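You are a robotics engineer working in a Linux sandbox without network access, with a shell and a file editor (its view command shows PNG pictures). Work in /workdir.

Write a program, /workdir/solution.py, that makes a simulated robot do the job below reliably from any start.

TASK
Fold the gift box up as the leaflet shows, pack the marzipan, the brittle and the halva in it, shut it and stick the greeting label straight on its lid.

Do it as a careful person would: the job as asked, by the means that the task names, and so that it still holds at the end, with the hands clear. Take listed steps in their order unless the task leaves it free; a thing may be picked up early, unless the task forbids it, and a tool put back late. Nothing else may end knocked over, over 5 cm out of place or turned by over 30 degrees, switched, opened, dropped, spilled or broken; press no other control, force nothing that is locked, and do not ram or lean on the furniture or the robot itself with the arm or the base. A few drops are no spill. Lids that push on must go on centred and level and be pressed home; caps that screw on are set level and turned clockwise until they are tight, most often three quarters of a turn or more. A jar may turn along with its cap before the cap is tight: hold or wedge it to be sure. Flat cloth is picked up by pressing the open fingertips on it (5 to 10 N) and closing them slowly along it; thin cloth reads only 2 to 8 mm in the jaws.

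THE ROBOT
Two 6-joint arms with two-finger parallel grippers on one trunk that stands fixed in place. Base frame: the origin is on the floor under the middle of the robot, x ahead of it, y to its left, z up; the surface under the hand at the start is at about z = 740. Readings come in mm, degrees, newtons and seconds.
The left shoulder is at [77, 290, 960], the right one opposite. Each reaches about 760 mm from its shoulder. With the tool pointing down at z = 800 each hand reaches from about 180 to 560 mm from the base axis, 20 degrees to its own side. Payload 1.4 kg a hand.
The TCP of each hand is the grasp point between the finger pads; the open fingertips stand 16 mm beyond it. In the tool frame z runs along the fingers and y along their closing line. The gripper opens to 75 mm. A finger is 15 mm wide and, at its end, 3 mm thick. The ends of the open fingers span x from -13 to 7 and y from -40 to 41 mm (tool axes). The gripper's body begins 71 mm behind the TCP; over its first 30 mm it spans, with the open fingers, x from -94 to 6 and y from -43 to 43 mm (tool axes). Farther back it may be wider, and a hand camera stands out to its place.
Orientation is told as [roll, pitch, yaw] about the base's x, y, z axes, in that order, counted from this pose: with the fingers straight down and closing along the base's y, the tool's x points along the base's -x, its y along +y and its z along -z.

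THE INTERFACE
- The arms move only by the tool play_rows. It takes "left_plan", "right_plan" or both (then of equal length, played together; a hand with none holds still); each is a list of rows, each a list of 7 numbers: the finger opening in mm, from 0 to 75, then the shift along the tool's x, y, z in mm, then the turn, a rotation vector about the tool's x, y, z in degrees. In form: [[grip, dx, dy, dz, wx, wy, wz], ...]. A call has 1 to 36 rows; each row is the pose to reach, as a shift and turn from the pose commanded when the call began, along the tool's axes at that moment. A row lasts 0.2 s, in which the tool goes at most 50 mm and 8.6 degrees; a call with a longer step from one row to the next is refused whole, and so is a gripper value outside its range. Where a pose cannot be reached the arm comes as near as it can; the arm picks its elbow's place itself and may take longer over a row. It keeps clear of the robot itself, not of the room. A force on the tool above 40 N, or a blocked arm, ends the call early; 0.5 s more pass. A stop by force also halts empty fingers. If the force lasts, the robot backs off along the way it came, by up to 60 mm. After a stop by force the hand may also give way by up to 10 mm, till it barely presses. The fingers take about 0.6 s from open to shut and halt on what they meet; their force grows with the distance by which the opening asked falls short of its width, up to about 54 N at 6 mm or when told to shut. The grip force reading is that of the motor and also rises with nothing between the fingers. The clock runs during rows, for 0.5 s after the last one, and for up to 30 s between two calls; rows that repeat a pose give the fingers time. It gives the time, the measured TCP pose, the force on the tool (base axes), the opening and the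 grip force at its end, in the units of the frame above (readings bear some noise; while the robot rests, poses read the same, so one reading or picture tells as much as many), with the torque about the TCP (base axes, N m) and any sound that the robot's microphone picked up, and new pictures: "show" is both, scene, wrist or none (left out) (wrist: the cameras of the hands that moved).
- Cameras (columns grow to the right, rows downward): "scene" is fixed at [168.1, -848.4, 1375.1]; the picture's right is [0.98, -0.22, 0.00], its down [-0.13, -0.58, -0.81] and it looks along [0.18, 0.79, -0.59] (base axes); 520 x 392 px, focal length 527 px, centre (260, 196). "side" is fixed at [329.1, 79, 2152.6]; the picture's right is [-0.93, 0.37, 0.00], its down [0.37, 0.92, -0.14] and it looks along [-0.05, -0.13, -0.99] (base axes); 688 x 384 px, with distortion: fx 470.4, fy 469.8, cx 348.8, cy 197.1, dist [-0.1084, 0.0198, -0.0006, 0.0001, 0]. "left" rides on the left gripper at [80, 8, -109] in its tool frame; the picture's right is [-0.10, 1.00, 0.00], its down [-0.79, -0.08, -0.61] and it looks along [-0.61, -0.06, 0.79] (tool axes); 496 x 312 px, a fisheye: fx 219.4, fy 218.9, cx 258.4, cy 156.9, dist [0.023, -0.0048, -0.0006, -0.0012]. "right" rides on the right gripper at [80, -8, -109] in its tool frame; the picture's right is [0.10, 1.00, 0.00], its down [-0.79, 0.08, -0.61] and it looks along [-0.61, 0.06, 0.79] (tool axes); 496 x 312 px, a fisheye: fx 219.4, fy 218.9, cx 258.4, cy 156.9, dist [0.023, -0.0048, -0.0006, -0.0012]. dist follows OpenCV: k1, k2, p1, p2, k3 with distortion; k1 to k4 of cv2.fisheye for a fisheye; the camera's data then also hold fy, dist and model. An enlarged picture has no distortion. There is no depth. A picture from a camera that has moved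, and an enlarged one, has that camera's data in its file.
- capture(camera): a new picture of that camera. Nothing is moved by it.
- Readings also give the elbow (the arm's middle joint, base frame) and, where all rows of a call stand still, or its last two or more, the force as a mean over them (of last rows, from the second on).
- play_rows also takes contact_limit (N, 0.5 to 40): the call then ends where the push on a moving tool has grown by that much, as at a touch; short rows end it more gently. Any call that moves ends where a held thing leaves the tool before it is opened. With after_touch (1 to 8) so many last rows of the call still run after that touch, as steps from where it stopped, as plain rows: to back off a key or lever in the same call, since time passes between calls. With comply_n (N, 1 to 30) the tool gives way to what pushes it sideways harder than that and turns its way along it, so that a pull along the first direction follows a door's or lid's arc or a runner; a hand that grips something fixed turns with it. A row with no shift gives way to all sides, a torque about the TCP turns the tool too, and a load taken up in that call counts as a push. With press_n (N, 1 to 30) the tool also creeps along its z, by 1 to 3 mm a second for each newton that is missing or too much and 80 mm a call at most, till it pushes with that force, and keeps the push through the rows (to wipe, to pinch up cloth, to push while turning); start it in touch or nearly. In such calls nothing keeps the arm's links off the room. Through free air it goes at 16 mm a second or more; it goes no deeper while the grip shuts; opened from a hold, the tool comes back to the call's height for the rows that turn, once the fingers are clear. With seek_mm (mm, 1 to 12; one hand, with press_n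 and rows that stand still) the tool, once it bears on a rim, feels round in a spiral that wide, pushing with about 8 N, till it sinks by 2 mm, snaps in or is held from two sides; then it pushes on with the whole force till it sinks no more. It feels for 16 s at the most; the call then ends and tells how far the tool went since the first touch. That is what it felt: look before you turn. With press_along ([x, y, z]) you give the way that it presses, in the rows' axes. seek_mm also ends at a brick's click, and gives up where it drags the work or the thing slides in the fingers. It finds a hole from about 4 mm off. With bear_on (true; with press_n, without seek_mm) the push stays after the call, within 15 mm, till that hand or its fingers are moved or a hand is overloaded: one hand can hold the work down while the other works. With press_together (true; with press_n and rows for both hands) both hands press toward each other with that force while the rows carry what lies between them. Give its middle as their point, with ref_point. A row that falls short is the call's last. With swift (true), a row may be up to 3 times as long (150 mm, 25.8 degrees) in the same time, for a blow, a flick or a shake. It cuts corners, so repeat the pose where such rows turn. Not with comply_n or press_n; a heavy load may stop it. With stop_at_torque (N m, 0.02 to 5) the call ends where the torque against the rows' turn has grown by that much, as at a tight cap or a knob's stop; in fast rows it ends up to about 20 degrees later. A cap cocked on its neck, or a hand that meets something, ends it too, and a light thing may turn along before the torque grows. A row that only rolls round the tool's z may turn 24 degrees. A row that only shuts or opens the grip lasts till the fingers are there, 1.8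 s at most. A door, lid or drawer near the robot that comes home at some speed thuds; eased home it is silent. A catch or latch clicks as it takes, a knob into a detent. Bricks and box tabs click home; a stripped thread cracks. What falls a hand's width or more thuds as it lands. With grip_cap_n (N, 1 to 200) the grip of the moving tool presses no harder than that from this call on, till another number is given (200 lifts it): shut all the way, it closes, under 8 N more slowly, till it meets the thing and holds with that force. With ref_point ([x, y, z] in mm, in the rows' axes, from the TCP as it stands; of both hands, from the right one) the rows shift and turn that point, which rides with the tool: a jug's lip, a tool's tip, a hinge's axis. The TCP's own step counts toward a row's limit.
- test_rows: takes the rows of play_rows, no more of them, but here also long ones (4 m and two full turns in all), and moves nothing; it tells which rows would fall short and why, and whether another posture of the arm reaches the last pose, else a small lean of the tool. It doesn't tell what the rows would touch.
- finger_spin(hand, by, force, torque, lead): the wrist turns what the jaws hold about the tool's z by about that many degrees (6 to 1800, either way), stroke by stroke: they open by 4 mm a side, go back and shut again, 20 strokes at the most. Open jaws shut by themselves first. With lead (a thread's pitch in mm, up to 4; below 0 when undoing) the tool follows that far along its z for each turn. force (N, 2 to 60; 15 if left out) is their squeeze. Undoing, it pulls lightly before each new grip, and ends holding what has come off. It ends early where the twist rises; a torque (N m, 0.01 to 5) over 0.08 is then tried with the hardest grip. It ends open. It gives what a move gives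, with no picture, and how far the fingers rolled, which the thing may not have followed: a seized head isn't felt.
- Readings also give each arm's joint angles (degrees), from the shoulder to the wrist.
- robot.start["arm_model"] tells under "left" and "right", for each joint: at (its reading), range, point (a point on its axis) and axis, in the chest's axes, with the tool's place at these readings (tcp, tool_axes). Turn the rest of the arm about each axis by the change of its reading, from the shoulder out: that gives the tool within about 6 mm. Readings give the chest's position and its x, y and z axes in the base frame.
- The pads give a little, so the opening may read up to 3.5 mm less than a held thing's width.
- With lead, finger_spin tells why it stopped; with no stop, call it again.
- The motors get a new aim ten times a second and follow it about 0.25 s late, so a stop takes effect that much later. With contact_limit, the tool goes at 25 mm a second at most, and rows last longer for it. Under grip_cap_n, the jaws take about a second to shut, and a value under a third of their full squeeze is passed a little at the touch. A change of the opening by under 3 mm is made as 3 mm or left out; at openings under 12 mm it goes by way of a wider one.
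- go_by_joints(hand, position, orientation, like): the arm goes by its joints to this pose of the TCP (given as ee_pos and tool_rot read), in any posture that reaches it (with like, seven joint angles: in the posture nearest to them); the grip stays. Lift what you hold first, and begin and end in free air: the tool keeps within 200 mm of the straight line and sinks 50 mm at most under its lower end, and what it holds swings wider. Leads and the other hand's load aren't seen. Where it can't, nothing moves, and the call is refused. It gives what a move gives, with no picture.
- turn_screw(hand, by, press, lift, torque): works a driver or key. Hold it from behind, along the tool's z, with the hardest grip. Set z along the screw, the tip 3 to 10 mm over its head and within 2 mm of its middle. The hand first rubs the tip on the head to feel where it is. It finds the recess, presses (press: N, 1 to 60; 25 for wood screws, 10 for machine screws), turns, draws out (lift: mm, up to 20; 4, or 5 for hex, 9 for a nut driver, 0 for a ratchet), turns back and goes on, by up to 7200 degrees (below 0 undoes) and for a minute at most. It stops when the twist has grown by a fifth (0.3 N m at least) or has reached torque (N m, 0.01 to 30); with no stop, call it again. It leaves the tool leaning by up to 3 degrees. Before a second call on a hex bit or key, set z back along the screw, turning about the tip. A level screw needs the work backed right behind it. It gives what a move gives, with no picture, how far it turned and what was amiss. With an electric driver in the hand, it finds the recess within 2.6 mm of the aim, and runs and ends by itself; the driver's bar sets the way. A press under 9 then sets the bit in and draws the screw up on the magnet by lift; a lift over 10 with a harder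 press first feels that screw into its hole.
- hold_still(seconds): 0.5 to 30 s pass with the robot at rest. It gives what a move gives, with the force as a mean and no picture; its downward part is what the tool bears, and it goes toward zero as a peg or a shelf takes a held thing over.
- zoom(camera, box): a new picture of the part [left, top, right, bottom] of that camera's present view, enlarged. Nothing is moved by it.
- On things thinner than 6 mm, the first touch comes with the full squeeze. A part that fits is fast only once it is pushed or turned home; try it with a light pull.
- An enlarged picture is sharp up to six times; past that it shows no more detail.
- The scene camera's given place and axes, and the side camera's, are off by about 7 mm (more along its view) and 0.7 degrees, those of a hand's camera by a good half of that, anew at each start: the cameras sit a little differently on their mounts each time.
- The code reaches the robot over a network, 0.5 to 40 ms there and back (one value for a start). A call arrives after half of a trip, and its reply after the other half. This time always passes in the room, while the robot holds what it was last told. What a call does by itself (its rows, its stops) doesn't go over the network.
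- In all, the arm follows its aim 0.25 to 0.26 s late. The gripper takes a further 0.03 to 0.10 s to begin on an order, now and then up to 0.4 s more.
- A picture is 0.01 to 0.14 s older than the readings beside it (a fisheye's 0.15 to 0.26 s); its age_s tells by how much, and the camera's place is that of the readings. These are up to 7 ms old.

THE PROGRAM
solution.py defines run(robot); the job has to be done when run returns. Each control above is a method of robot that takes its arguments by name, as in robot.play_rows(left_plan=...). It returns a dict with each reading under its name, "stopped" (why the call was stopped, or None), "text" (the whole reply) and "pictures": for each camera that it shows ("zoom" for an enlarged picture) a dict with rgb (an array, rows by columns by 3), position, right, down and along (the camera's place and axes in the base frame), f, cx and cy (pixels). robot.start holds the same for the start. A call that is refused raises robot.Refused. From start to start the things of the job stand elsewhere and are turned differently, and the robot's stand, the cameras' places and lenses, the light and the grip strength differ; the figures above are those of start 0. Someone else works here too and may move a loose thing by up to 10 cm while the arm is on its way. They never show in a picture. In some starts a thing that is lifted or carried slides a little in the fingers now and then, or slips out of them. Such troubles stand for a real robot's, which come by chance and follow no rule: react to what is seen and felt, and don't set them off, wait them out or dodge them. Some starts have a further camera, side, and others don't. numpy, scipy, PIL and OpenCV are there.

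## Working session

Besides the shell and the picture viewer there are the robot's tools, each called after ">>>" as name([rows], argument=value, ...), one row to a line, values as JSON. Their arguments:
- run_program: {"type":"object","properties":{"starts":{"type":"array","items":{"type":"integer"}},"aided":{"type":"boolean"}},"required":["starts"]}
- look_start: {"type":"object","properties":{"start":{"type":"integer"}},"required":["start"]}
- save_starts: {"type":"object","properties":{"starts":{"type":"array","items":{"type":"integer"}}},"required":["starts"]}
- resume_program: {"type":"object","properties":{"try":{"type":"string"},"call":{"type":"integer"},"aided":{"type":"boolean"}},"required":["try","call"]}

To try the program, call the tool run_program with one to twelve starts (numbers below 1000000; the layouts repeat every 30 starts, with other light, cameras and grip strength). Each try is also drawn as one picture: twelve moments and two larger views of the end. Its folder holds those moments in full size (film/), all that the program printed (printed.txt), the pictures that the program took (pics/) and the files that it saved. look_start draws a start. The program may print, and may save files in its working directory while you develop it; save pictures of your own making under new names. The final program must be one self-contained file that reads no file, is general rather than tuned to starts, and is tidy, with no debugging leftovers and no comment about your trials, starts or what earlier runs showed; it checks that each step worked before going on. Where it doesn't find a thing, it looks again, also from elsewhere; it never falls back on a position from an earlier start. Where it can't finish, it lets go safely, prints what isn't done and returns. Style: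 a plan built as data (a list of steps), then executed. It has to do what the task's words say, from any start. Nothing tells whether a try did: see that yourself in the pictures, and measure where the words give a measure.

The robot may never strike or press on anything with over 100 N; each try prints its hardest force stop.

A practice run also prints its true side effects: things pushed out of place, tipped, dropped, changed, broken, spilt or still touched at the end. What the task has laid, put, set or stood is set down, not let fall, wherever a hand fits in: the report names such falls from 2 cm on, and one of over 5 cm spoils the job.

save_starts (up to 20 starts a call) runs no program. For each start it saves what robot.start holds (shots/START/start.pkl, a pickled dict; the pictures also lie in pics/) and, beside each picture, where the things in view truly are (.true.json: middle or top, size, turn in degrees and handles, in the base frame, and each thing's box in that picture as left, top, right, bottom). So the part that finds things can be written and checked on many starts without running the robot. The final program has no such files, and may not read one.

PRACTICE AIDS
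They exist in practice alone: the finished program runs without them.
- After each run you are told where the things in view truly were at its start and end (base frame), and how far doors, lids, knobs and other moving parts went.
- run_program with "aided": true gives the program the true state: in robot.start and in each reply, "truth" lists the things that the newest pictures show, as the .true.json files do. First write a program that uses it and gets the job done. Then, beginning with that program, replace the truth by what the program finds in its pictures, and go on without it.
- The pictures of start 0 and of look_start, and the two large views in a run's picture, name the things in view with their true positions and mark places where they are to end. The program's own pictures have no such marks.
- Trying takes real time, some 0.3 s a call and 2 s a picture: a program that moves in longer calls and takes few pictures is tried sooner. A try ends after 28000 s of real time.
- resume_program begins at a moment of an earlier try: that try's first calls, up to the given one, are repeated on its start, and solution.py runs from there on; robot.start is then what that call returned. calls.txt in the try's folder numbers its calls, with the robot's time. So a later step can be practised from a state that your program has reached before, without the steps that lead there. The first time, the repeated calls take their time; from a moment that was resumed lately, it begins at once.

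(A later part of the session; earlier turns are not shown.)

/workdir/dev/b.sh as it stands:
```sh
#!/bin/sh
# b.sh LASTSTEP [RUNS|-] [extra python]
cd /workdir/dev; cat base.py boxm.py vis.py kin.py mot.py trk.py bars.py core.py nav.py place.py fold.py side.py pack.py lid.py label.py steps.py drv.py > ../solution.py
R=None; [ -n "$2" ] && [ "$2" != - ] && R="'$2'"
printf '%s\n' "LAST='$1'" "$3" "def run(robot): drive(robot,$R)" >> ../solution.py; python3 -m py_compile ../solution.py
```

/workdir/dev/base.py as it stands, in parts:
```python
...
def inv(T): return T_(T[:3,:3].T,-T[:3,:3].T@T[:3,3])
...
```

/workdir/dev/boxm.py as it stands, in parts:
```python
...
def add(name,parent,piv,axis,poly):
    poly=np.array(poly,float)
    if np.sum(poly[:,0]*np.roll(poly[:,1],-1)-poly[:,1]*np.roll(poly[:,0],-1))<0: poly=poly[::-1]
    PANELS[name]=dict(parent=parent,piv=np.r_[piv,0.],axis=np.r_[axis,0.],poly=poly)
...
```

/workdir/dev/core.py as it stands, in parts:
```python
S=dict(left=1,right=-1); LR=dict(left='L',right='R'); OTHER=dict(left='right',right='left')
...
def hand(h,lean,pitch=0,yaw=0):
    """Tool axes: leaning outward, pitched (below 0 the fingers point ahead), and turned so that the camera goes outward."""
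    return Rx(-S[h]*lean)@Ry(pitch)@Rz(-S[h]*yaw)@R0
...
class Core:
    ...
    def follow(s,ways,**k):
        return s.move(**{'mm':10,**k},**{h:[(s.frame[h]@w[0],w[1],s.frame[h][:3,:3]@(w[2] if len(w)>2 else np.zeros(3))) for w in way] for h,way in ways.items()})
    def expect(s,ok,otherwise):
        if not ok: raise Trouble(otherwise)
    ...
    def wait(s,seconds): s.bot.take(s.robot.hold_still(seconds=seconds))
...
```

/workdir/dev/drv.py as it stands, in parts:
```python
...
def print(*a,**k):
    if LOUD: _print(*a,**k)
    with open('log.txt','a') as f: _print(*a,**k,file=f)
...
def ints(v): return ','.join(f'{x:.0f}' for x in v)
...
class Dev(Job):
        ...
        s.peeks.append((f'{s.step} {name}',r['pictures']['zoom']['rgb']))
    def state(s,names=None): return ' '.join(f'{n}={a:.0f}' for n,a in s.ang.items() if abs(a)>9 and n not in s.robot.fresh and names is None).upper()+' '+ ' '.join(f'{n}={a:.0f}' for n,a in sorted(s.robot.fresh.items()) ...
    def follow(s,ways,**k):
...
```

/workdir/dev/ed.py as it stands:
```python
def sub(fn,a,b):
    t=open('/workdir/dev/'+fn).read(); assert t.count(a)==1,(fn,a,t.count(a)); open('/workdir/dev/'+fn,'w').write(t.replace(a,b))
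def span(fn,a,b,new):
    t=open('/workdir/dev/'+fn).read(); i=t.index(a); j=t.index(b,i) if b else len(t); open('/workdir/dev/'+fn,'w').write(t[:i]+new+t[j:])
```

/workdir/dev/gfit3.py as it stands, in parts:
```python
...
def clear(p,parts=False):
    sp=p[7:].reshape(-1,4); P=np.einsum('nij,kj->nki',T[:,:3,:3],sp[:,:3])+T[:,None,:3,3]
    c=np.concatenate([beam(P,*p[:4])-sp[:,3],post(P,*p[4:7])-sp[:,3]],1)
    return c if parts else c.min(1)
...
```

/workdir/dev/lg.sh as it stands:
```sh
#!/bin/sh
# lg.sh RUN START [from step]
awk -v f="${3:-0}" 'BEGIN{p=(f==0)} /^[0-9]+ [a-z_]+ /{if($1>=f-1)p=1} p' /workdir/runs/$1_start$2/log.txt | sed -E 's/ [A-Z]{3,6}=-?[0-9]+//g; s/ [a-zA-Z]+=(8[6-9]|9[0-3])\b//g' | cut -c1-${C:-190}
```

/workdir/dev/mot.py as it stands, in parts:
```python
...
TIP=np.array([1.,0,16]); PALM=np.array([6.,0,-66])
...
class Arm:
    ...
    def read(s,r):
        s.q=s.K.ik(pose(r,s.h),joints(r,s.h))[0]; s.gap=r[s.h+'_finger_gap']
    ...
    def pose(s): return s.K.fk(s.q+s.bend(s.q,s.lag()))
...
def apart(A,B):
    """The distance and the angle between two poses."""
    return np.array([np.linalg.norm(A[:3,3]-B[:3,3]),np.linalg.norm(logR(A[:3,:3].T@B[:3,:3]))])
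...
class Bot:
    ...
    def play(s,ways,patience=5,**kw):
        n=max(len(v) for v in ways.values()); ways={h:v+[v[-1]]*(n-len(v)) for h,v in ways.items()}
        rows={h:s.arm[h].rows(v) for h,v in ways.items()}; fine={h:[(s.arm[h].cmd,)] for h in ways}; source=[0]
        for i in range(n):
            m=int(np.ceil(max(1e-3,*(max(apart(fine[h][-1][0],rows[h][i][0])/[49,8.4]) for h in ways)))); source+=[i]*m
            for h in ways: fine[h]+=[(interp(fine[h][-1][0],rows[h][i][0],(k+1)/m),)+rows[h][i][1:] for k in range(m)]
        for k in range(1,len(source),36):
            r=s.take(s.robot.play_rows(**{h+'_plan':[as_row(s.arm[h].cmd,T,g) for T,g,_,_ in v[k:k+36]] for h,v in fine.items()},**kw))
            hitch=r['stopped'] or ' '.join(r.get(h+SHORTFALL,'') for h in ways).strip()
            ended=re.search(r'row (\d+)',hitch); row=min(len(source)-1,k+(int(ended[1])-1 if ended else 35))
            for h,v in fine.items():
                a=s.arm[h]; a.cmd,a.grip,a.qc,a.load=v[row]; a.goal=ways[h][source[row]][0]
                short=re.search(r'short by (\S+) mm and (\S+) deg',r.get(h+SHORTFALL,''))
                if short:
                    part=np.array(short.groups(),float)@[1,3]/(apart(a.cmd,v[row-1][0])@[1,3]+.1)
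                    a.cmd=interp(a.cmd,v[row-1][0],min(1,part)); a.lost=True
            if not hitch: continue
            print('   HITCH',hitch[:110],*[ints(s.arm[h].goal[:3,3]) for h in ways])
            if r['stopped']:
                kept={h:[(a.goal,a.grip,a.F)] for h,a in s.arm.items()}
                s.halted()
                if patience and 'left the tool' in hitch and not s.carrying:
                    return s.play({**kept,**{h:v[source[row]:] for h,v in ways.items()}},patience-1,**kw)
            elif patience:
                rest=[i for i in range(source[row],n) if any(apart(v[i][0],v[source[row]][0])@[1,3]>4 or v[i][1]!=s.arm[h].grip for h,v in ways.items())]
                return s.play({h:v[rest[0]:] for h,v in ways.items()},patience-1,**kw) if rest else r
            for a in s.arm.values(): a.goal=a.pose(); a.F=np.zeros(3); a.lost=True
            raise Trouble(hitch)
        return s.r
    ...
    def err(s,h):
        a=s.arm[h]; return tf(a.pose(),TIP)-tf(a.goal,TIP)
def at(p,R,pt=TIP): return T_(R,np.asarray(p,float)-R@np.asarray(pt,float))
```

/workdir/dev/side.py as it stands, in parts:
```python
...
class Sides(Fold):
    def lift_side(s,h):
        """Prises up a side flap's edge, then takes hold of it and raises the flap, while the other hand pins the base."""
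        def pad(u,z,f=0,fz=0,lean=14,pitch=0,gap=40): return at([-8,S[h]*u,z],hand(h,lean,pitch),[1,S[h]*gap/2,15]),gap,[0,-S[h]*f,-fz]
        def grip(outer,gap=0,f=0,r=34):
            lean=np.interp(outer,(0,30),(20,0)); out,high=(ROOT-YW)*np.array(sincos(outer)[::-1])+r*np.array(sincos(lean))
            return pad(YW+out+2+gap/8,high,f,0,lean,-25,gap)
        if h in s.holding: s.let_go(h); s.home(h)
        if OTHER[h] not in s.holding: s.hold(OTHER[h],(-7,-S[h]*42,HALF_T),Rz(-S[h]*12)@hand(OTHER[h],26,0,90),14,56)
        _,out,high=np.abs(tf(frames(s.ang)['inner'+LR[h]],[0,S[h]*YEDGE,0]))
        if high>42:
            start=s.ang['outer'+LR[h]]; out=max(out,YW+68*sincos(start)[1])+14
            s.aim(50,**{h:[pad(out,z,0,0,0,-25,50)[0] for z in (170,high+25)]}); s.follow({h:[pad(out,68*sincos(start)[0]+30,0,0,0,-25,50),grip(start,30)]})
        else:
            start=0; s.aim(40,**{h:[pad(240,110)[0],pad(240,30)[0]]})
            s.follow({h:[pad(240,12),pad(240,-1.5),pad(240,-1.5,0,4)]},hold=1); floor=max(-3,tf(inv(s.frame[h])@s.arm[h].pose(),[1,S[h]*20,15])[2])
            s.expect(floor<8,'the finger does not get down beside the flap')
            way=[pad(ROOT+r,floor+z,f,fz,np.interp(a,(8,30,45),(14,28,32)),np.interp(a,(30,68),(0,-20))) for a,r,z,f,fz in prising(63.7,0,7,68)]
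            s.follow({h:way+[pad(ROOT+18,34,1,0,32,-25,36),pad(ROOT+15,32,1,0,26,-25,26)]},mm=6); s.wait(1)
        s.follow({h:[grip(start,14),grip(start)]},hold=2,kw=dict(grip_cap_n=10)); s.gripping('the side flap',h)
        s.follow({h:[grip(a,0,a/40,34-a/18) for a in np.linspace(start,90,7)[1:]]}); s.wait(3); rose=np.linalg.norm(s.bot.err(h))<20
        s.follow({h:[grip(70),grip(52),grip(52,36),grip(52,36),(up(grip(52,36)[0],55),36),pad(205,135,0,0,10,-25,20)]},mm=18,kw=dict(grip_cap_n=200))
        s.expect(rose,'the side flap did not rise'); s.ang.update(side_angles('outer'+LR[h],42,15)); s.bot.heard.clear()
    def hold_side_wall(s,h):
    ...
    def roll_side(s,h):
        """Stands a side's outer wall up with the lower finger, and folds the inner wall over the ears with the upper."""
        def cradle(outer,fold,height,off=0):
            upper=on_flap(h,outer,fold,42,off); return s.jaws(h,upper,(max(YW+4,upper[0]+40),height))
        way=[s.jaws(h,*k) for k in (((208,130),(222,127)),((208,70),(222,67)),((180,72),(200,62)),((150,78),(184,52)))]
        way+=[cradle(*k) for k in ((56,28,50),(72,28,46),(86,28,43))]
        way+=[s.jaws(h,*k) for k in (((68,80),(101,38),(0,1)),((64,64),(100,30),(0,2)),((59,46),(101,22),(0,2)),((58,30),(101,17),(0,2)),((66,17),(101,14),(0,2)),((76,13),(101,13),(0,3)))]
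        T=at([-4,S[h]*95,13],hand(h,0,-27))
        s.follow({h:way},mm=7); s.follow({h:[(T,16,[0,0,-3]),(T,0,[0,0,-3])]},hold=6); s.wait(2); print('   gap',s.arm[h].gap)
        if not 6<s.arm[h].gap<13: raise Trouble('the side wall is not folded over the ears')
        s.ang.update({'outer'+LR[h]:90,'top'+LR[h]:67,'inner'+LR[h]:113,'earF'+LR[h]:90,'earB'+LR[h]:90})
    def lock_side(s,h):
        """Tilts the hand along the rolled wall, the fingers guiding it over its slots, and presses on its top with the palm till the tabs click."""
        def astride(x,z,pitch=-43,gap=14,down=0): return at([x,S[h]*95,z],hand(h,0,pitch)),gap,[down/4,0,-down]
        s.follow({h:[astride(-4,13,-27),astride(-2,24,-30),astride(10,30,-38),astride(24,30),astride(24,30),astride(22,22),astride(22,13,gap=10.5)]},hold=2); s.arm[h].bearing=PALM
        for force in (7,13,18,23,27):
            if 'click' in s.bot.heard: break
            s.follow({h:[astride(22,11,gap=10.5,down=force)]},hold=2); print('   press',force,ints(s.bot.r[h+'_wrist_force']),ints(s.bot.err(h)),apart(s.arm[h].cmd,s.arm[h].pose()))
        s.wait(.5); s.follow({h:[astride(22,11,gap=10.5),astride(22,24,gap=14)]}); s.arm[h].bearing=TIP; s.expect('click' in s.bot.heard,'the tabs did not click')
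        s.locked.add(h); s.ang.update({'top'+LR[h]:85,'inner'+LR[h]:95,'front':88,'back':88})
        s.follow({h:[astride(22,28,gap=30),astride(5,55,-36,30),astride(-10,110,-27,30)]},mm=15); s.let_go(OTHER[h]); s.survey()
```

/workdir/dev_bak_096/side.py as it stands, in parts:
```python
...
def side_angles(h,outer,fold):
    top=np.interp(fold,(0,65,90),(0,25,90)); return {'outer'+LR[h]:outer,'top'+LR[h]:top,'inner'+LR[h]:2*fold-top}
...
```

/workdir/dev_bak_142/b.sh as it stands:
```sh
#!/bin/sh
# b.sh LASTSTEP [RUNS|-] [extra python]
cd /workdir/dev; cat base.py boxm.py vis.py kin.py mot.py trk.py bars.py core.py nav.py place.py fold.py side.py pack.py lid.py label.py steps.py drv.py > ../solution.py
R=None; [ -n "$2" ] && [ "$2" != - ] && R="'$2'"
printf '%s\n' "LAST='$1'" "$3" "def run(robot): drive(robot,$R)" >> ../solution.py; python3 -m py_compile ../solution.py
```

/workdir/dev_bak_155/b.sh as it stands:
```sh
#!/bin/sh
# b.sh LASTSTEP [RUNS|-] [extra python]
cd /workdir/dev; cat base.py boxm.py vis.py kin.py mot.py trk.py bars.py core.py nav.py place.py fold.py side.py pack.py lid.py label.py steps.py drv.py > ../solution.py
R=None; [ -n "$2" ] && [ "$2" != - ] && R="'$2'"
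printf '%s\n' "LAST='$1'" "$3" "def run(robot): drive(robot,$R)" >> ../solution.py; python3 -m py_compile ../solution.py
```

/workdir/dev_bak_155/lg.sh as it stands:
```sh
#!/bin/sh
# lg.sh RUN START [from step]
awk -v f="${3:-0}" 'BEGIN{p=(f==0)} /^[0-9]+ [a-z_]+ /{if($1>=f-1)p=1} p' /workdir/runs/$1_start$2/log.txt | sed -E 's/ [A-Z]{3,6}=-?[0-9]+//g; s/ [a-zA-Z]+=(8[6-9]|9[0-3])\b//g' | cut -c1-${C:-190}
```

```bash
cd /workdir; cut -c1-200 runs/156_start1/log.txt
```

```text
   hold 0.9 -1.6 -4,4,21
    0 383,5,1,0  innerR=-0 outerR=0 topR=0 -12,-221,14 e-4,-0,-2 F-4,3,22 F-0,-2,2
    1 383,5,1,0  innerR=-0 outerR=0 topR=0 -12,-222,2 e-4,-1,-0 F-4,3,20 F-1,-0,6
    2 383,5,1,0  innerR=-0 outerR=0 topR=0 -12,-222,2 e-4,-2,-0 F-3,3,21 F-7,-1,7
    0 384,5,1,0  innerR=-0 outerR=0 topR=0 -12,-220,1 e-4,-13,-1 F-3,2,21 F-6,-5,10
    1 384,5,1,0  innerR=-0 outerR=0 topR=0 -10,-204,2 e-2,2,0 F-4,3,22 F-6,-8,7
    2 384,5,1,0  innerR=-0 outerR=0 topR=0 -9,-204,2 e-1,3,0 F-3,4,21 F3,-6,7
    3 384,5,1,0  innerR=-0 outerR=0 topR=0 -10,-203,3 e-2,3,1 F-4,3,22 F5,-3,-1
    4 384,5,1,0  innerR=-0 outerR=2 topR=0 -9,-204,8 e-1,2,-4 F-4,4,22 F-2,-4,-4
    5 384,5,1,0  innerR=3 outerR=3 topR=4 -9,-203,20 e-1,1,-2 F-4,4,22 F6,-4,-3
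    6 384,5,1,0  innerR=6 outerR=5 topR=6 -9,-203,31 e-1,-1,-2 F-4,3,21 F4,-3,-2
    7 384,5,1,0  innerR=8 outerR=5 topR=9 -10,-201,39 e-2,-4,-2 F-3,2,21 F5,-4,-2
    8 384,5,1,0  innerR=11 outerR=5 topR=12 -10,-199,44 e-2,-7,-2 F-4,2,21 F5,-5,-1
    9 384,5,1,0  innerR=17 outerR=-0 topR=19 -9,-197,47 e-1,-12,-2 F-3,2,21 F6,-8,-0
    10 384,5,1,0  innerR=22 outerR=-0 topR=18 -9,-194,51 e-1,-16,-1 F-4,2,21 F3,-9,3
    11 384,5,1,0  innerR=22 outerR=-0 topR=16 -9,-194,50 e-1,-25,-4 F-4,4,21 F2,-12,4
    12 384,5,1,0  innerR=10 outerR=-0 topR=6 -9,-205,27 e-2,-38,-16 F-4,3,21 F-1,-14,5
    13 384,7,1,0  innerR=11 outerR=-0 topR=7 -9,-207,25 e-1,-39,-11 F-3,2,21 F-2,-12,-2
    0 384,7,1,0  innerR=11 outerR=-0 topR=8 -9,-213,23 e-1,-39,-10 F-3,3,22 F-2,-10,1
   HITCH stopped in row 3 (left hand): the force on the tool passed its limit at 40 N (the readings are from after the  363,-181,787
lift the right side flap: stopped in row 3 (left hand): the force on the tool passed its limit at 40 N (the readings are from after the stop); the commanded pose is now the measured one
```

```bash
cd /workdir; grep -n "prising" dev/*.py | cut -c1-120; grep -h "passed its limit" runs/1[3-5]*/log.txt | cut -c1-140 | sort | uniq -c | sort -rn | head -20; sed -n '200,226p' runs/155_start4/calls.txt | cut -c1-220
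```

```text
dev/fold.py:1:def prising(length,start,squeeze,top):
dev/side.py:23:            way=[pad(ROOT+r,floor+z,f,fz,np.interp(a,(8,30,45),(14,28,32)),np.interp(a,(30,68),(0,-20))) 
      4 lift the right side flap: stopped in row 6 (left hand): the force on the tool passed its limit at 40 N (the readings are from after the stop
      1 roll the right side over the ears: stopped in row 2 (right hand): the force on the tool passed its limit at 41 N (the readings are from afte
      1 pack the marzipan: stopped in row 4 (left hand): the force on the tool passed its limit at 40 N (the readings are from after the stop); the 
      1 lift the right side flap: stopped in row 5 (left hand): the force on the tool passed its limit at 40 N (the readings are from after the stop
      1 lift the right side flap: stopped in row 3 (left hand): the force on the tool passed its limit at 40 N (the readings are from after the stop
      1 fold the front wall up: stopped in row 5 (right hand): the force on the tool passed its limit at 40 N (the readings are from after the stop)
      1    HITCH stopped in row 6 (left hand): the force on the tool passed its limit at 40 N (the readings are from after the  426,-213,842
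      1    HITCH stopped in row 6 (left hand): the force on the tool passed its limit at 40 N (the readings are from after the  357,-132,841
      1    HITCH stopped in row 6 (left hand): the force on the tool passed its limit at 40 N (the readings are from after the  337,-157,841
      1    HITCH stopped in row 6 (left hand): the force on the tool passed its limit at 40 N (the readings are from after the  336,-265,843
      1    HITCH stopped in row 5 (right hand): the force on the tool passed its limit at 40 N (the readings are from after the 279,101,782
      1    HITCH stopped in row 5 (left hand): the force on the tool passed its limit at 40 N (the readings are from after the  362,-181,787
      1    HITCH stopped in row 4 (left hand): the force on the tool passed its limit at 40 N (the readings are from after the  333,132,756
      1    HITCH stopped in row 3 (left hand): the force on the tool passed its limit at 40 N (the readings are from after the  363,-181,787
      1    HITCH stopped in row 2 (right hand): the force on the tool passed its limit at 41 N (the readings are from after the 372,-126,764
200 429.1 s play_rows
201 431.2 s play_rows
202 431.2 s capture
203 435.6 s play_rows
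204 437.8 s play_rows
205 439.9 s play_rows
206 441.7 s play_rows
207 441.7 s capture
208 441.7 s capture
209 443.4 s play_rows
210 445.0 s play_rows
211 445.0 s capture
212 447.4 s play_rows
213 448.7 s play_rows
214 452.4 s play_rows
215 452.4 s capture
216 454.5 s play_rows
217 461.1 s play_rows
218 462.6 s hold_still
219 464.1 s play_rows
220 467.5 s play_rows
221 471.0 s hold_still
222 472.5 s play_rows
223 472.5 s zoom
224 472.5 s capture
225 472.6 s capture
226 475.1 s play_rows
```

```bash
cd /workdir; grep -l "lift the right side flap: stopped in row 6" runs/1*/log.txt; grep -B4 -A2 "fold the front wall up: stopped in row 5" runs/1[3-5]*/log.txt | cut -c1-200; python3 - <<'E'
import pickle,sys
sys.path.insert(0,'dev')
import numpy as np
np.set_printoptions(precision=1,suppress=True,linewidth=200)
tr=pickle.load(open('runs/155_start4/trail.pkl','rb'))
for t in tr:
    if t[0].startswith('18') and t[7]>=219 and t[7]<=222:
        T=np.linalg.inv(t[6])@t[3]; O=np.linalg.inv(t[6])@t[8][0]
        print(t[7],t[1],T[:3,3]+T[:3,:3]@[1,0,16],round(t[4],1),'other',O[:3,3]+O[:3,:3]@[1,0,16])
E
```

```text
runs/143_start1/log.txt
runs/143_start17/log.txt
runs/143_start3/log.txt
runs/155_start4/log.txt
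runs/143_start1/log.txt-6 crease_back @ 72 409,5,12,0 BACK=78 earBL=5 earBR=14
runs/143_start1/log.txt-to left -5
runs/143_start1/log.txt-   hold -0.5 -2.0 -2,-3,20
runs/143_start1/log.txt-   HITCH stopped in row 5 (right hand): the force on the tool passed its limit at 40 N (the readings are from after the 279,101,782
runs/143_start1/log.txt:fold the front wall up: stopped in row 5 (right hand): the force on the tool passed its limit at 40 N (the readings are from after the stop); the commanded pose is now the meas
runs/143_start1/log.txt-8 recover @ 93 411,5,13,0 BACK=77 EARFL=16 earBL=5 earBR=14
runs/143_start1/log.txt-to left -5
219 right [  -7.6 -175.3   37. ] 0.0 other [-3.8 36.9  3.4]
219 right [  -7.6 -172.6   42.9] 0.0 other [-3.8 36.9  3.4]
219 right [  -7.6 -170.    48.9] 0.0 other [-3.8 36.9  3.4]
219 right [  -7.6 -165.9   54.1] 0.0 other [-3.8 36.9  3.4]
219 right [  -7.6 -161.8   59.3] 0.0 other [-3.8 36.9  3.4]
219 right [  -7.6 -157.8   64.6] 0.0 other [-3.8 36.9  3.4]
219 right [  -7.6 -152.5   71. ] 0.0 other [-3.8 36.9  3.4]
219 right [  -7.6 -147.2   77.5] 0.0 other [-3.8 36.9  3.4]
219 right [  -7.6 -140.4   82.3] 0.0 other [-3.8 36.9  3.4]
219 right [  -7.6 -133.5   87.2] 0.0 other [-3.8 36.9  3.4]
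219 right [  -7.6 -125.5   90.1] 0.0 other [-3.8 36.9  3.4]
219 right [  -7.6 -117.5   93. ] 0.0 other [-3.8 36.9  3.4]
219 right [  -7.6 -108.9   93.7] 0.0 other [-3.8 36.9  3.4]
219 right [  -7.6 -100.3   94.4] 0.0 other [-3.8 36.9  3.4]
221 right [  -7.6 -111.7   94.9] 0.0 other [-3.8 36.9  3.4]
221 right [  -7.6 -123.    95.4] 0.0 other [-3.8 36.9  3.4]
221 right [  -7.6 -132.1   90.4] 0.0 other [-3.8 36.9  3.4]
221 right [  -7.6 -141.2   85.3] 0.0 other [-3.8 36.9  3.4]
221 right [  -7.6 -127.7   85.3] 36.0 other [-3.8 36.9  3.4]
221 right [  -7.6 -127.7   85.3] 36.0 other [-3.8 36.9  3.4]
221 right [  -7.6 -127.7   99.1] 36.0 other [-3.8 36.9  3.4]
221 right [  -7.6 -127.7  112.8] 36.0 other [-3.8 36.9  3.4]
221 right [  -7.6 -127.7  126.6] 36.0 other [-3.8 36.9  3.4]
221 right [  -7.6 -127.7  140.3] 36.0 other [-3.8 36.9  3.4]
221 right [  -7.6 -144.5  139.2] 32.0 other [-3.8 36.9  3.4]
221 right [  -7.6 -161.3  138. ] 28.0 other [-3.8 36.9  3.4]
221 right [  -7.6 -178.2  136.9] 24.0 other [-3.8 36.9  3.4]
221 right [  -7.6 -195.   135.8] 20.0 other [-3.8 36.9  3.4]
```

```bash
cd /workdir; python3 - <<'E'
exec(open('/workdir/dev/ed.py').read())
sub('mot.py',"print('   HITCH',hitch[:110],*[ints(s.arm[h].goal[:3,3]) for h in ways])","print('   HITCH',hitch[:90],*[ints(s.arm[h].goal[:3,3]) for h in ways],*[f'F{ints(r[h+\"_wrist_force\"])}' for h in H])")
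E
dev/b.sh lift_side 155 'MAXT=0; PEEK=0; TSTEP=("16","18"); TRACE=(1,"outerR","innerR","topR"); TPEEK=None'; cat dev/ed.py; grep -n "hold(" dev/*.py | cut -c1-210 | grep -v "^dev/e[0-9]"
```

```text
def sub(fn,a,b):
    t=open('/workdir/dev/'+fn).read(); assert t.count(a)==1,(fn,a,t.count(a)); open('/workdir/dev/'+fn,'w').write(t.replace(a,b))
def span(fn,a,b,new):
    t=open('/workdir/dev/'+fn).read(); i=t.index(a); j=t.index(b,i) if b else len(t); open('/workdir/dev/'+fn,'w').write(t[:i]+new+t[j:])
dev/core.py:70:    def hold(s,h,spot,R,force=11,gap=0):
dev/fold.py:100:        T=s.pin_pose(h); s.hold(h,tf(T,TIP),T[:3,:3],15,20)
dev/fold.py:118:        s.hold(o,(-88,S[o]*45,HALF_T),hand(o,26,0,90),15,30); s.prise_front_ear(h)
dev/fold.py:155:        s.hold(OTHER[h],(sign*5,-S[h]*45,HALF_T),hand(OTHER[h],25,0,90),14,OPEN)
dev/ops.py:23:def hold(b,h,B,spot,R,F=12,grip=0):
dev/probe.py:3:    s.hold('left',(19,0),hand('left',38,-6,90),14); rs=np.random.RandomState(1); out=[]; a=s.arm['right']
dev/side.py:14:        if OTHER[h] not in s.holding: s.hold(OTHER[h],(-7,-S[h]*42,HALF_T),Rz(-S[h]*12)@hand(OTHER[h],26,0,90),14,56)
dev/x1.py:2:    h='right'; s.hold('left',(25,45,HALF_T),hand('left',41,-5,90),17)
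```

>>> resume_program(try="155_start4", call=208, aided=true)

```text
start 4: the program ran to its end; ended at 490 s after 133 calls; force stops 0; side effects: eid box is still touched; picture: runs/157_start4/film.png
truly, at the start (base frame, mm): gift box middle [397.0, -82.0, 741.0], turned -120.0 degrees; marzipan middle [347.0, 191.0, 757.0], turned -75.0 degrees; gift box inside top [401.0, -84.0, 743.0], turned -120.0 degrees; brittle middle [425.0, 217.0, 756.0], turned -71.0 degrees; halva middle [503.0, 244.0, 757.0], turned -67.0 degrees; greeting label middle [511.0, -388.0, 815.0], turned -97.0 degrees; sweets board middle [425.0, 217.0, 744.0], turned -71.0 degrees; gift box left front ear middle [380.0, 70.0, 741.0], turned to -0.0 degrees (shut 90.0, open 0.0); gift box left inner wall middle [498.0, 90.0, 741.0], turned to 0.0 degrees (shut 90.0, open 0.0); gift box left wall top middle [480.0, 60.0, 741.0], turned to 0.0 degrees (shut 90.0, open 0.0); gift box left outer wall middle [463.0, 30.0, 741.0], turned to 0.0 degrees (shut 90.0, open 0.0); gift box front wall middle [317.0, -35.0, 741.0], turned to 0.0 degrees (shut 90.0, open 0.0); gift box right inner wall middle [297.0, -254.0, 741.0], turned to 0.0 degrees (shut 90.0, open 0.0); gift box left back ear middle [538.0, -23.0, 741.0], turned to 0.0 degrees (shut 90.0, open 0.0); gift box right wall top middle [314.0, -224.0, 741.0], turned to 0.0 degrees (shut 90.0, open 0.0); label feeder middle [551.0, -392.0, 777.0], turned -97.0 degrees
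truly, at the end (base frame, mm): gift box middle [388.0, -148.0, 741.0], turned -105.0 degrees; marzipan middle [347.0, 191.0, 757.0], turned -75.0 degrees; gift box inside top [392.0, -149.0, 743.0], turned -105.0 degrees; brittle middle [425.0, 217.0, 756.0], turned -71.0 degrees; halva middle [503.0, 244.0, 757.0], turned -67.0 degrees; greeting label middle [511.0, -388.0, 815.0], turned -97.0 degrees; gift box left front ear middle [378.0, -44.0, 774.0], turned to 84.0 degrees (shut 90.0, open 0.0); gift box front wall middle [326.0, -131.0, 773.0], turned to 84.5 degrees (shut 90.0, open 0.0); gift box left back ear middle [459.0, -67.0, 780.0], turned to 87.2 degrees (shut 90.0, open 0.0); gift box right inner wall middle [347.0, -301.0, 820.0], turned to 6.6 degrees (shut 90.0, open 0.0); gift box left outer wall middle [422.0, -22.0, 742.0], turned to 0.8 degrees (shut 90.0, open 0.0); gift box back wall middle [459.0, -167.0, 771.0], turned to 68.0 degrees (shut 90.0, open 0.0); gift box right wall top middle [351.0, -288.0, 788.0], turned to 18.7 degrees (shut 90.0, open 0.0); gift box left wall top middle [431.0, 11.0, 742.0], turned to 0.6 degrees (shut 90.0, open 0.0); gift box right front ear middle [327.0, -232.0, 774.0], turned to 85.3 degrees (shut 90.0, open 0.0); gift box right outer wall middle [357.0, -265.0, 763.0], turned to 43.6 degrees (shut 90.0, open 0.0)
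truly, parts that move: gift box left front ear turns from 90 (shut) to 0 (open) degrees: -0 at the start, -21.8 to 143.8 on the way, 84 at the end; gift box left inner wall turns from 90 (shut) to 0 (open) degrees: 0 at the start, 0 to 0.1 on the way, 0.1 at the end; gift box left wall top turns from 90 (shut) to 0 (open) degrees: 0 at the start, 0 to 1.9 on the way, 0.6 at the end; gift box left outer wall turns from 90 (shut) to 0 (open) degrees: 0 at the start, 0 to 1.7 on the way, 0.8 at the end; gift box front wall turns from 90 (shut) to 0 (open) degrees: 0 at the start, 0 to 144.2 on the way, 84.5 at the end; gift box right inner wall turns from 90 (shut) to 0 (open) degrees: 0 at the start, -0.3 to 19.9 on the way, 6.6 at the end; gift box left back ear turns from 90 (shut) to 0 (open) degrees: 0 at the start, -2.5 to 148.5 on the way, 87.2 at the end; gift box right wall top turns from 90 (shut) to 0 (open) degrees: 0 at the start, 0 to 40.8 on the way, 18.7 at the end
END 18lift_side 341 []
```

```bash
cd /workdir; cut -c1-200 runs/157_start4/log.txt
```

```text
   hold -0.6 -2.6 -3,2,19
    0 388,-147,-15,0  innerR=1 outerR=0 topR=1 -11,-222,15 e-3,-1,-1 F-2,2,18 F-0,-1,2
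    1 388,-147,-15,0  innerR=1 outerR=0 topR=1 -11,-221,2 e-3,-1,0 F-4,2,19 F2,-1,5
    2 388,-147,-15,0  innerR=1 outerR=0 topR=1 -11,-221,2 e-3,-1,-0 F-3,1,18 F-2,-1,8
    0 388,-147,-15,0  innerR=1 outerR=0 topR=1 -11,-220,1 e-3,-13,-1 F-4,0,18 F3,-6,3
    1 388,-147,-15,0  innerR=1 outerR=0 topR=1 -9,-203,2 e-1,3,0 F-3,1,18 F-1,-7,6
    2 388,-147,-15,0  innerR=1 outerR=0 topR=1 -9,-203,3 e-1,3,0 F-2,1,18 F-5,-3,7
    3 388,-147,-15,0  innerR=1 outerR=0 topR=1 -9,-203,3 e-1,4,1 F-3,1,19 F0,-5,3
    4 388,-147,-15,0  innerR=2 outerR=3 topR=2 -10,-203,12 e-2,3,0 F-4,1,18 F0,-5,-2
    5 388,-147,-15,0  innerR=5 outerR=4 topR=5 -10,-202,23 e-2,2,-0 F-3,2,19 F-1,-4,-3
    6 388,-147,-15,0  innerR=7 outerR=6 topR=8 -10,-201,34 e-2,1,0 F-3,1,18 F-3,-3,-2
    7 388,-147,-15,0  innerR=10 outerR=7 topR=10 -10,-197,41 e-2,0,-0 F-2,2,18 F3,-7,-1
    8 388,-147,-15,0  innerR=10 outerR=14 topR=11 -10,-185,49 e-3,7,2 F-3,1,19 F4,-5,-1
    9 388,-147,-15,0  innerR=11 outerR=16 topR=12 -9,-183,51 e-1,2,1 F-2,1,19 F3,-6,-0
    10 388,-147,-15,0  innerR=14 outerR=15 topR=14 -8,-179,53 e0,-2,1 F-3,2,18 F2,-9,-1
    11 388,-147,-15,0  innerR=14 outerR=13 topR=22 -6,-175,54 e2,-6,-0 F-2,1,18 F1,-7,0
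    12 388,-147,-15,0  innerR=15 outerR=3 topR=34 -4,-174,43 e4,-7,1 F-2,-0,19 F0,-8,1
    13 388,-147,-15,0  innerR=10 outerR=12 topR=35 -7,-166,38 e1,1,2 F-3,1,19 F3,-4,-2
    0 388,-147,-15,0  innerR=10 outerR=13 topR=33 -8,-177,33 e0,-4,-1 F-3,1,19 F3,-4,-4
    1 388,-148,-15,0  innerR=20 outerR=7 topR=41 -8,-172,31 e-1,6,0 F-2,1,19 F-4,4,2
    0 388,-148,-15,0  innerR=17 outerR=23 topR=38 -7,-163,50 e0,7,1 F-3,1,20 F-0,1,-5
    1 388,-148,-15,0  innerR=16 outerR=36 topR=37 -7,-151,64 e0,7,-1 F-2,1,19 F2,-1,-6
    2 388,-148,-15,0  innerR=11 outerR=51 topR=27 -7,-138,76 e0,9,-2 F-3,1,19 F0,-0,-7
    3 388,-148,-15,0  innerR=6 outerR=64 topR=18 -7,-125,85 e1,8,-3 F-4,1,20 F1,-2,-9
    4 388,-148,-15,0  innerR=3 outerR=73 topR=14 -7,-115,88 e0,3,-5 F-3,0,19 F-4,-4,-4
    5 388,-148,-15,0  innerR=-0 outerR=83 topR=9 -7,-102,91 e0,-2,-4 F-2,1,19 F-4,-5,-2
    0 388,-148,-15,1  innerR=5 outerR=70 topR=14 -7,-118,91 e1,5,-4 F-3,2,19 F7,4,-6
    1 388,-148,-15,0  innerR=8 outerR=60 topR=19 -7,-131,84 e0,11,-2 F-2,-0,18 F6,5,-5
    2 388,-148,-15,0  innerR=7 outerR=53 topR=21 -9,-130,81 e-1,-2,-4 F-3,2,18 F-6,-4,-0
    3 388,-148,-15,0  innerR=7 outerR=53 topR=20 -9,-130,84 e-1,-2,-1 F-2,1,18 F1,-2,-4
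    4 388,-148,-15,0  innerR=7 topR=19 -2,-126,142 e5,2,2 F-2,0,19 F-1,-2,-4
    5 388,-148,-15,0  innerR=7 outerR=44 topR=19 -8,-196,135 e-0,-1,-1 F-3,2,19 F4,-1,1
18 lift_side right @ 341 388,-148,-15,0 EARBR=85 back=68 earBL=87 earFL=84 earFR=85 front=84 innerR=7 outerR=44 topR=19
```

```bash
cd /workdir; python3 - <<'E'
exec(open('/workdir/dev/ed.py').read())
sub('mot.py',"if patience and 'left the tool' in hitch and not s.carrying:","if patience and ('left the tool' in hitch and not s.carrying or not any(h+' hand' in hitch for h in ways)):")
E
C=200 dev/lg.sh 155 17 | grep -v "^to " | sed -n '/slide_box right/,$p' | head -48;  C=200 dev/lg.sh 155 3 | grep -v "^to " | sed -n '/slide_box right/,/pick/p' | head -48
```

```text
15 slide_box right @ 179 369,-25,-10,0 earFL=83 earFR=84
   hold -0.3 -1.1 -6,4,19
16 lift_side right @ 193 369,-26,-10,0 back=70 earFL=83 front=84 innerR=9 outerR=45 topR=12
17 hold_back_wall left @ 198 369,-23,-9,0 earFL=83 innerR=8 topR=12
   HITCH stopped in row 11 (right hand): the held thing left the tool; the commanded pose is now the measured one 352,-115,767
   gap 8.4
18 roll_side right @ 203 370,-24,-11,0 earFL=83 innerR=112 topR=69
   HITCH stopped in row 12 (right hand): the held thing left the tool; the commanded pose is now the measured one 372,-125,766
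   press 7 -14,-5,23 -0,2,10 [32.5  5.4]
   press 13 -16,-4,28 -1,1,8 [45.6  7.3]
   press 18 -17,-3,31 -2,-1,6 [57.3  9.1]
   press 23 -18,-1,35 -2,-1,5 [71.1 11.4]
   HITCH stopped in row 2 (right hand): the force on the tool passed its limit at 41 N (the readings are from after the 372,-126,764
roll the right side over the ears: stopped in row 2 (right hand): the force on the tool passed its limit at 41 N (the readings are from after the stop); the commanded pose is now the measured one
20 recover @ 221 381,-28,-8,0 earFL=83 innerR=104 topR=75
   to 372,0,0
21 slide_box left @ 233 369,-2,0,0 earFL=83 innerR=104 topR=75
22 hold_side_wall right @ 237 369,-3,0,0 back=84 innerR=103 topR=77
23 lift_side left @ 246 369,-2,0,0 back=84 innerL=10 innerR=104 topL=11 topR=77
24 hold_side_wall right @ 246 369,-2,0,0 back=84 innerL=10 innerR=104 topL=11 topR=77
   gap 8.4
25 roll_side left @ 250 369,-5,0,0 innerL=111 innerR=103 topL=69 topR=77
   HITCH stopped in row 1 (left hand): the held thing left the tool; the commanded pose is now the measured one 388,88,767
   press 7 -10,3,14 -3,-2,1 [31.3  6.7]
   press 13 -10,2,21 -3,-1,0 [47.9  9.5]
   press 18 -14,5,26 -3,-1,-0 [62.5 11.9]
   press 23 -12,3,30 -4,1,-4 [73.4 13.4]
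   press 27 -10,-0,28 -3,-0,-1 [73.2 13.4]
   HITCH stopped in row 1 (left hand): the held thing left the tool; the commanded pose is now the measured one 388,88,766
roll the left side over the ears: the tabs did not click
  look#40 lr 888 0.76 d6,-3,-1 innerL=97(64)
27 recover @ 269 347,7,1,0 innerL=64 outerL=51 topL=46 topR=77
  look#41 r 594 0.86 d7,-0,-0 innerL=96(64)
28 hold_side_wall right @ 273 347,5,1,0 back=84 innerL=64 innerR=103 topR=77
   gap 8.4
29 roll_side left @ 277 347,6,1,0 innerL=110 innerR=103 topL=70 topR=77
   press 7 -3,-3,12 -2,-4,-1 [42.3  9.1]
   press 13 -2,-3,9 -2,-3,-2 [48.8 11.5]
   press 18 -7,-1,10 -3,-3,-3 [48.6 11.7]
   press 23 -7,-1,16 -3,-3,-3 [62.8 14. ]
   press 27 -6,-3,21 -3,-2,-3 [75.4 16. ]
roll the left side over the ears: the tabs did not click
  look#42 lr 906 0.77 d4,-2,-2 innerL=96(64)
31 recover @ 294 327,17,2,0 earFL=85 innerL=64 outerL=51 topL=46 topR=77
  look#43 r 588 0.84 d7,0,-0 innerL=96(64)
32 hold_side_wall right @ 298 327,12,2,0 back=84 innerL=64 innerR=103 topR=78
   gap 8.4
33 roll_side left @ 302 328,12,2,0 innerL=111 innerR=102 topL=69 topR=78
15 slide_box right @ 178 394,-73,22,0 earBL=85 earFL=84
   hold 0.6 -1.3 -4,6,20
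16 lift_side right @ 192 394,-75,22,0 back=67 earBL=85 earFL=84 front=85 innerR=10 outerR=46 topR=11
17 hold_back_wall left @ 197 391,-74,24,0 earFL=83 innerR=10 topR=11
   gap 8.4
18 roll_side right @ 201 390,-72,23,0 earFL=83 innerR=107 topR=73
   HEARD 203 click, click
   press 7 -8,-5,11 -1,4,0 [15.9  2.5]
19 lock_side right @ 210 402,-68,27,0 earBL=84 earFL=83 innerR=100 topR=79
   to 372,-100,0
20 slide_box left @ 222 375,-94,3,0 earBL=84 earFL=83 innerR=100 topR=79
21 hold_side_wall right @ 226 374,-93,3,0 innerR=101 topR=80
lift the left side flap: the side flap did not rise
23 recover @ 244 374,-99,2,0 earFL=84 innerL=18 innerR=100 topL=11 topR=79
24 hold_side_wall right @ 248 375,-102,2,0 innerL=18 innerR=101 topR=79
   gap 8.6
25 roll_side left @ 252 375,-103,1,0 innerL=110 innerR=101 topL=70 topR=79
26 lock_side left @ 260 374,-103,2,0 innerR=100 topL=70 topR=79
   to 372,-20,5
  look#47 lr 731 0.65 d-2,-10,-4 innerL=94(62) topL=80(50) outerL=83(51)
27 slide_box lid @ 272 371,-15,7,0 innerL=62 innerR=100 outerL=51 topL=50 topR=79
28 park right @ 273 371,-15,7,0 innerL=62 outerL=51 topL=50 topR=79
   spot marzipan 0.95 2,-3,1
   spot marzipan 0.99 2,0,1
   gap 31.6 0,-32,180 True
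29 pick marzipan @ 281 371,-15,7,0 innerL=62 outerL=51 topL=50 topR=79
```

```bash
cd /workdir; sed -i "s/' '.join(f'{n}={a:.0f}' for n,a in sorted(s.robot.fresh.items()) if (abs(a)>4/' '.join(f'{n}={a:.{0 if names is None else 1}f}' for n,a in sorted(s.robot.fresh.items()) if (abs(a)>4/" dev/drv.py; dev/b.sh lock_side 155 'MAXT=0; PEEK=0; WATCH=("outerL","topL","innerL","back","front","earBL","earFL"); trace_moves(("scene","right"),size=90,at=(0,95,35))'
```

```text
(no output)
```

>>> resume_program(try="155_start17", call=250, aided=true)

```text
start 17: the program ran to its end; ended at 590 s after 33 calls; force stops 1, the hardest at 41 N; side effects: eid box right side is still touched; eid box right inner is still touched; eid box left inner is still touched; picture: runs/158_start17/film.png
truly, at the start (base frame, mm): gift box middle [317.0, 89.0, 741.0], turned -98.0 degrees; marzipan middle [505.0, 296.0, 757.0], turned 37.0 degrees; gift box inside top [321.0, 88.0, 743.0], turned -98.0 degrees; brittle middle [451.0, 358.0, 756.0], turned 41.0 degrees; halva middle [397.0, 420.0, 757.0], turned 45.0 degrees; greeting label middle [489.0, -292.0, 815.0], turned -121.0 degrees; gift box right outer wall middle [299.0, -40.0, 741.0], turned to 0.0 degrees (shut 90.0, open 0.0); gift box right wall top middle [294.0, -75.0, 741.0], turned to 0.0 degrees (shut 90.0, open 0.0); gift box left wall top middle [341.0, 252.0, 741.0], turned to 0.0 degrees (shut 90.0, open 0.0); gift box right front ear middle [209.0, -19.0, 741.0], turned to -0.0 degrees (shut 90.0, open 0.0); gift box left inner wall middle [346.0, 286.0, 741.0], turned to 0.0 degrees (shut 90.0, open 0.0); gift box left front ear middle [244.0, 223.0, 741.0], turned to -0.0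 degrees (shut 90.0, open 0.0); gift box left outer wall middle [336.0, 217.0, 741.0], turned to 0.0 degrees (shut 90.0, open 0.0); gift box right inner wall middle [289.0, -109.0, 741.0], turned to 0.0 degrees (shut 90.0, open 0.0); gift box right back ear middle [391.0, -46.0, 741.0], turned to 0.0 degrees (shut 90.0, open 0.0); gift box front wall middle [226.0, 102.0, 741.0], turned to 0.0 degrees (shut 90.0, open 0.0)
truly, at the end (base frame, mm): gift box middle [373.0, -5.0, 742.0], turned -92.0 degrees; marzipan middle [505.0, 296.0, 757.0], turned 37.0 degrees; brittle middle [451.0, 358.0, 756.0], turned 41.0 degrees; halva middle [398.0, 420.0, 757.0], turned 45.0 degrees; greeting label middle [489.0, -292.0, 815.0], turned -121.0 degrees; gift box left inner wall middle [376.0, 84.0, 776.0], turned to 104.8 degrees (shut 90.0, open 0.0); gift box left outer wall middle [376.0, 94.0, 774.0], turned to 89.6 degrees (shut 90.0, open 0.0); gift box right inner wall middle [370.0, -97.0, 775.0], turned to 102.9 degrees (shut 90.0, open 0.0); gift box right outer wall middle [370.0, -103.0, 773.0], turned to 90.1 degrees (shut 90.0, open 0.0); gift box right front ear middle [335.0, -99.0, 772.0], turned to 89.6 degrees (shut 90.0, open 0.0); gift box right wall top middle [370.0, -100.0, 805.0], turned to 77.4 degrees (shut 90.0, open 0.0); gift box left wall top middle [376.0, 90.0, 806.0], turned to 69.8 degrees (shut 90.0, open 0.0); gift box left back ear middle [413.0, 89.0, 775.0], turned to 89.5 degrees (shut 90.0, open 0.0); gift box left front ear middle [341.0, 91.0, 773.0], turned to 89.5 degrees (shut 90.0, open 0.0); gift box right back ear middle [407.0, -101.0, 774.0], turned to 89.7 degrees (shut 90.0, open 0.0); gift box front wall middle [311.0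, -3.0, 773.0], turned to 88.6 degrees (shut 90.0, open 0.0)
truly, parts that move: gift box right outer wall turns from 90 (shut) to 0 (open) degrees: 0 at the start, -0.2 to 90.4 on the way, 90.1 at the end; gift box right wall top turns from 90 (shut) to 0 (open) degrees: 0 at the start, 0 to 83.1 on the way, 77.4 at the end; gift box left wall top turns from 90 (shut) to 0 (open) degrees: 0 at the start, 0 to 89.1 on the way, 69.8 at the end; gift box right front ear turns from 90 (shut) to 0 (open) degrees: -0 at the start, -24.3 to 147.6 on the way, 89.6 at the end; gift box left inner wall turns from 90 (shut) to 0 (open) degrees: 0 at the start, 0 to 111.3 on the way, 104.8 at the end; gift box left front ear turns from 90 (shut) to 0 (open) degrees: -0 at the start, -25.7 to 142 on the way, 89.5 at the end; gift box left outer wall turns from 90 (shut) to 0 (open) degrees: 0 at the start, 0 to 90.4 on the way, 89.6 at the end; gift box right inner wall turns from 90 (shut) to 0 (open) degrees: 0 at the start, 0 to 111.5 on the way, 102.9 at the end
END 27recover 283 ['26lock_side@280']
```

```bash
cd /workdir; sed -E 's/ -?[0-9]+,-?[0-9]+,74,-?[0-9]+,0//' runs/158_start17/log.txt | cut -c1-200; cat dev/sh2.py
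```

```text
   mv 253 372,-5,-2 l:18,92,13 e-4,-3,-0 F-0,0,8 F-1,-1,7  earBL=90.6 earFL=90.8 innerL=109.8 outerL=90.4 topL=68.6
   HITCH stopped in row 1 (left hand): the held thing left the tool; the commanded pose is now the  388,88,767 F-1,1,2 F0,0,2
   mv 258 372,-5,-2 l:18,93,12 e-4,-2,1 F-9,2,14 F-1,1,6  earBL=89.6 earFL=89.6 innerL=108.9 outerL=89.9 topL=69.4
   press 7 -9,2,14 -4,-2,1 [31.   6.1]
   mv 262 372,-5,-2 l:18,93,11 e-4,-2,-0 F-12,5,22 F-0,1,6  earBL=89.6 earFL=89.6 innerL=108.8 outerL=90.0 topL=69.5
   press 13 -12,5,22 -4,-2,-0 [47.7  9.2]
   mv 266 372,-5,-2 l:18,94,11 e-4,-1,-0 F-13,2,27 F-0,1,6  earBL=89.6 earFL=89.6 innerL=108.8 outerL=90.0 topL=69.5
   press 18 -13,2,27 -4,-1,-0 [62.2 11.5]
   mv 270 373,-5,-2 l:17,95,7 e-5,0,-4 F-11,3,30 F-0,1,7  earBL=89.6 earFL=89.6 innerL=108.9 outerL=90.0 topL=69.5
   press 23 -11,3,30 -5,0,-4 [73.1 13.4]
   mv 274 373,-5,-2 l:18,94,10 e-4,-1,-1 F-11,0,27 F-1,1,6  earBL=89.6 earFL=89.6 innerL=108.9 outerL=89.9 topL=69.5
   press 27 -11,0,27 -4,-1,-1 [72.9 13.6]
   mv 279 373,-5,-2 l:22,91,23 e0,-4,-1 F-2,-0,-5 F-1,1,6  earBL=89.5 earFL=89.5 innerL=104.8 outerL=89.6 topL=69.8
roll the left side over the ears: the tabs did not click
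exec(open('/workdir/dev/lib.py').read())
import os
def getrun(a): return sorted(glob.glob('/workdir/runs/*'),key=os.path.getmtime)[-1] if a=='-' else glob.glob(f'/workdir/runs/{a}*')[0]
def views_of(e): return [View(p,C,[(*e['hands'][h],h==c) for h in H],pv[:3,3],er[[0,3]]) for c,(p,C,pv,er) in zip(e['hs'],e['views'])]
if __name__=='__main__':
    log,peeks=pickle.load(open(getrun(sys.argv[1])+'/log.pkl','rb')); ims=[]; W=int(os.environ.get('W',400))
    for a in sys.argv[2:]:
        if a[0]=='p':
            for i in (eval(f'[{a[1:]}]') if a[1:] else range(len(peeks))): ims.append((f'p{i} {peeks[i][0]}',(255*(peeks[i][1]/255.)**.7).astype(np.uint8)))
        else:
            for i in eval(f'[{a}]'):
                e=log[i]
                for v,E in zip(views_of(e),e['shifts']): ims.append((f"{i} {e['step']}",draw_edges(v,E@e['B'],e['ang'],max(1,W/496))))
    out=[]
    for n,a in ims:
        a=cv2.resize(a,(W,int(a.shape[0]*W/a.shape[1])),interpolation=cv2.INTER_AREA); cv2.putText(a,n,(3,14),0,.5,(255,255,0),1,cv2.LINE_AA); out.append(a)
    save('a.png',tile(out,min(len(out),int(os.environ.get('N',4)))))
```

```bash
cd /workdir; W=640 N=2 python3 dev/sh2.py 158 p0,3
```

```text
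(no output)
```

View /workdir/v/a.png

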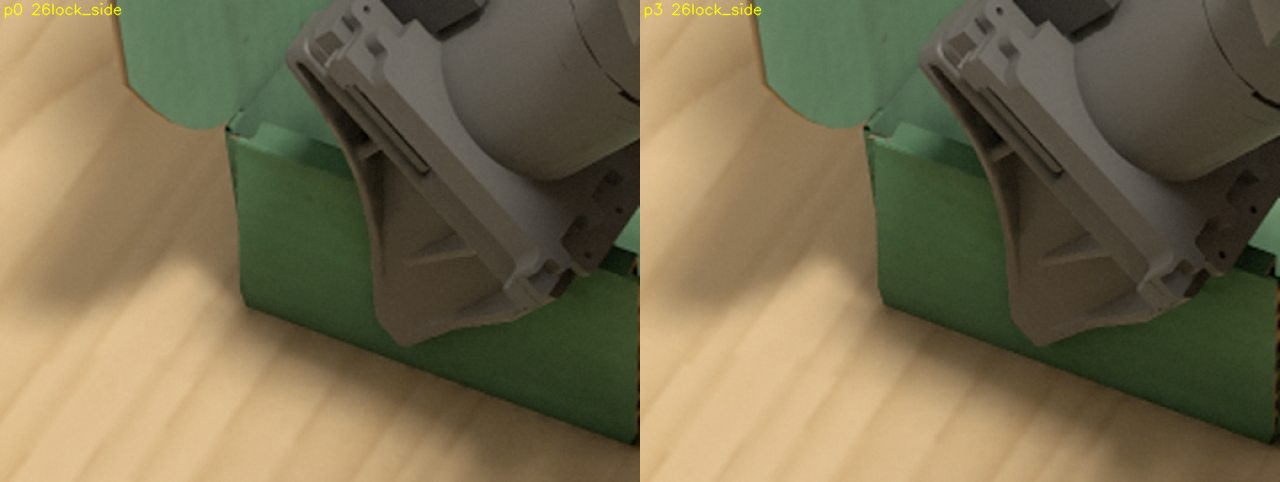

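```bash
cd /workdir; python3 - <<'E'
exec(open('/workdir/dev/ed.py').read())
span('side.py','    def lock_side(s,h):','        s.locked.add(h)','''    def lock_side(s,h):
        """Tilts the hand along the rolled wall and presses on its top with the palm till the tabs click. A light pinch keeps them over their slots."""
        def astride(x,z,pitch=-43,gap=14,down=0): return at([x,S[h]*95,z],hand(h,0,pitch)),gap,[down/4,0,-down]
        s.follow({h:[astride(-4,13,-27),astride(-2,24,-30),astride(10,30,-38),astride(24,30),astride(24,30),astride(22,24)]},hold=1)
        s.follow({h:[astride(22,24,gap=0)]},hold=4,kw=dict(grip_cap_n=5)); s.arm[h].bearing=PALM
        for force in range(8,41,5):
            if 'click' in s.bot.heard or s.bot.r[h+'_wrist_force'][2]>28: break
            s.follow({h:[astride(22,14,gap=0,down=force)]},hold=2); print('   press',force,ints(s.bot.r[h+'_wrist_force']),ints(s.bot.err(h)),apart(s.arm[h].cmd,s.arm[h].pose()))
        s.wait(.5); s.follow({h:[astride(22,16,gap=0),astride(22,16,gap=20),astride(22,24,gap=20)]},kw=dict(grip_cap_n=200)); s.arm[h].bearing=TIP; s.expect('click' in s.bot.heard,'the tabs did not click')
''')
sub('side.py',"s.ang.update(side_angles('outer'+LR[h],42,15)); s.bot.heard.clear()","s.ang.update(side_angles('outer'+LR[h],42,15))")
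sub('side.py',"        s.follow({h:way},mm=7); s.follow({h:[(T,16","        s.bot.heard.clear(); s.follow({h:way},mm=7); s.follow({h:[(T,16")
E
dev/b.sh lock_side 155 'MAXT=0; PEEK=0; WATCH=("outerL","topL","innerL","outerR","topR","innerR","back","front"); trace_moves(("scene","right","left"))'
```

```text
(no output)
```

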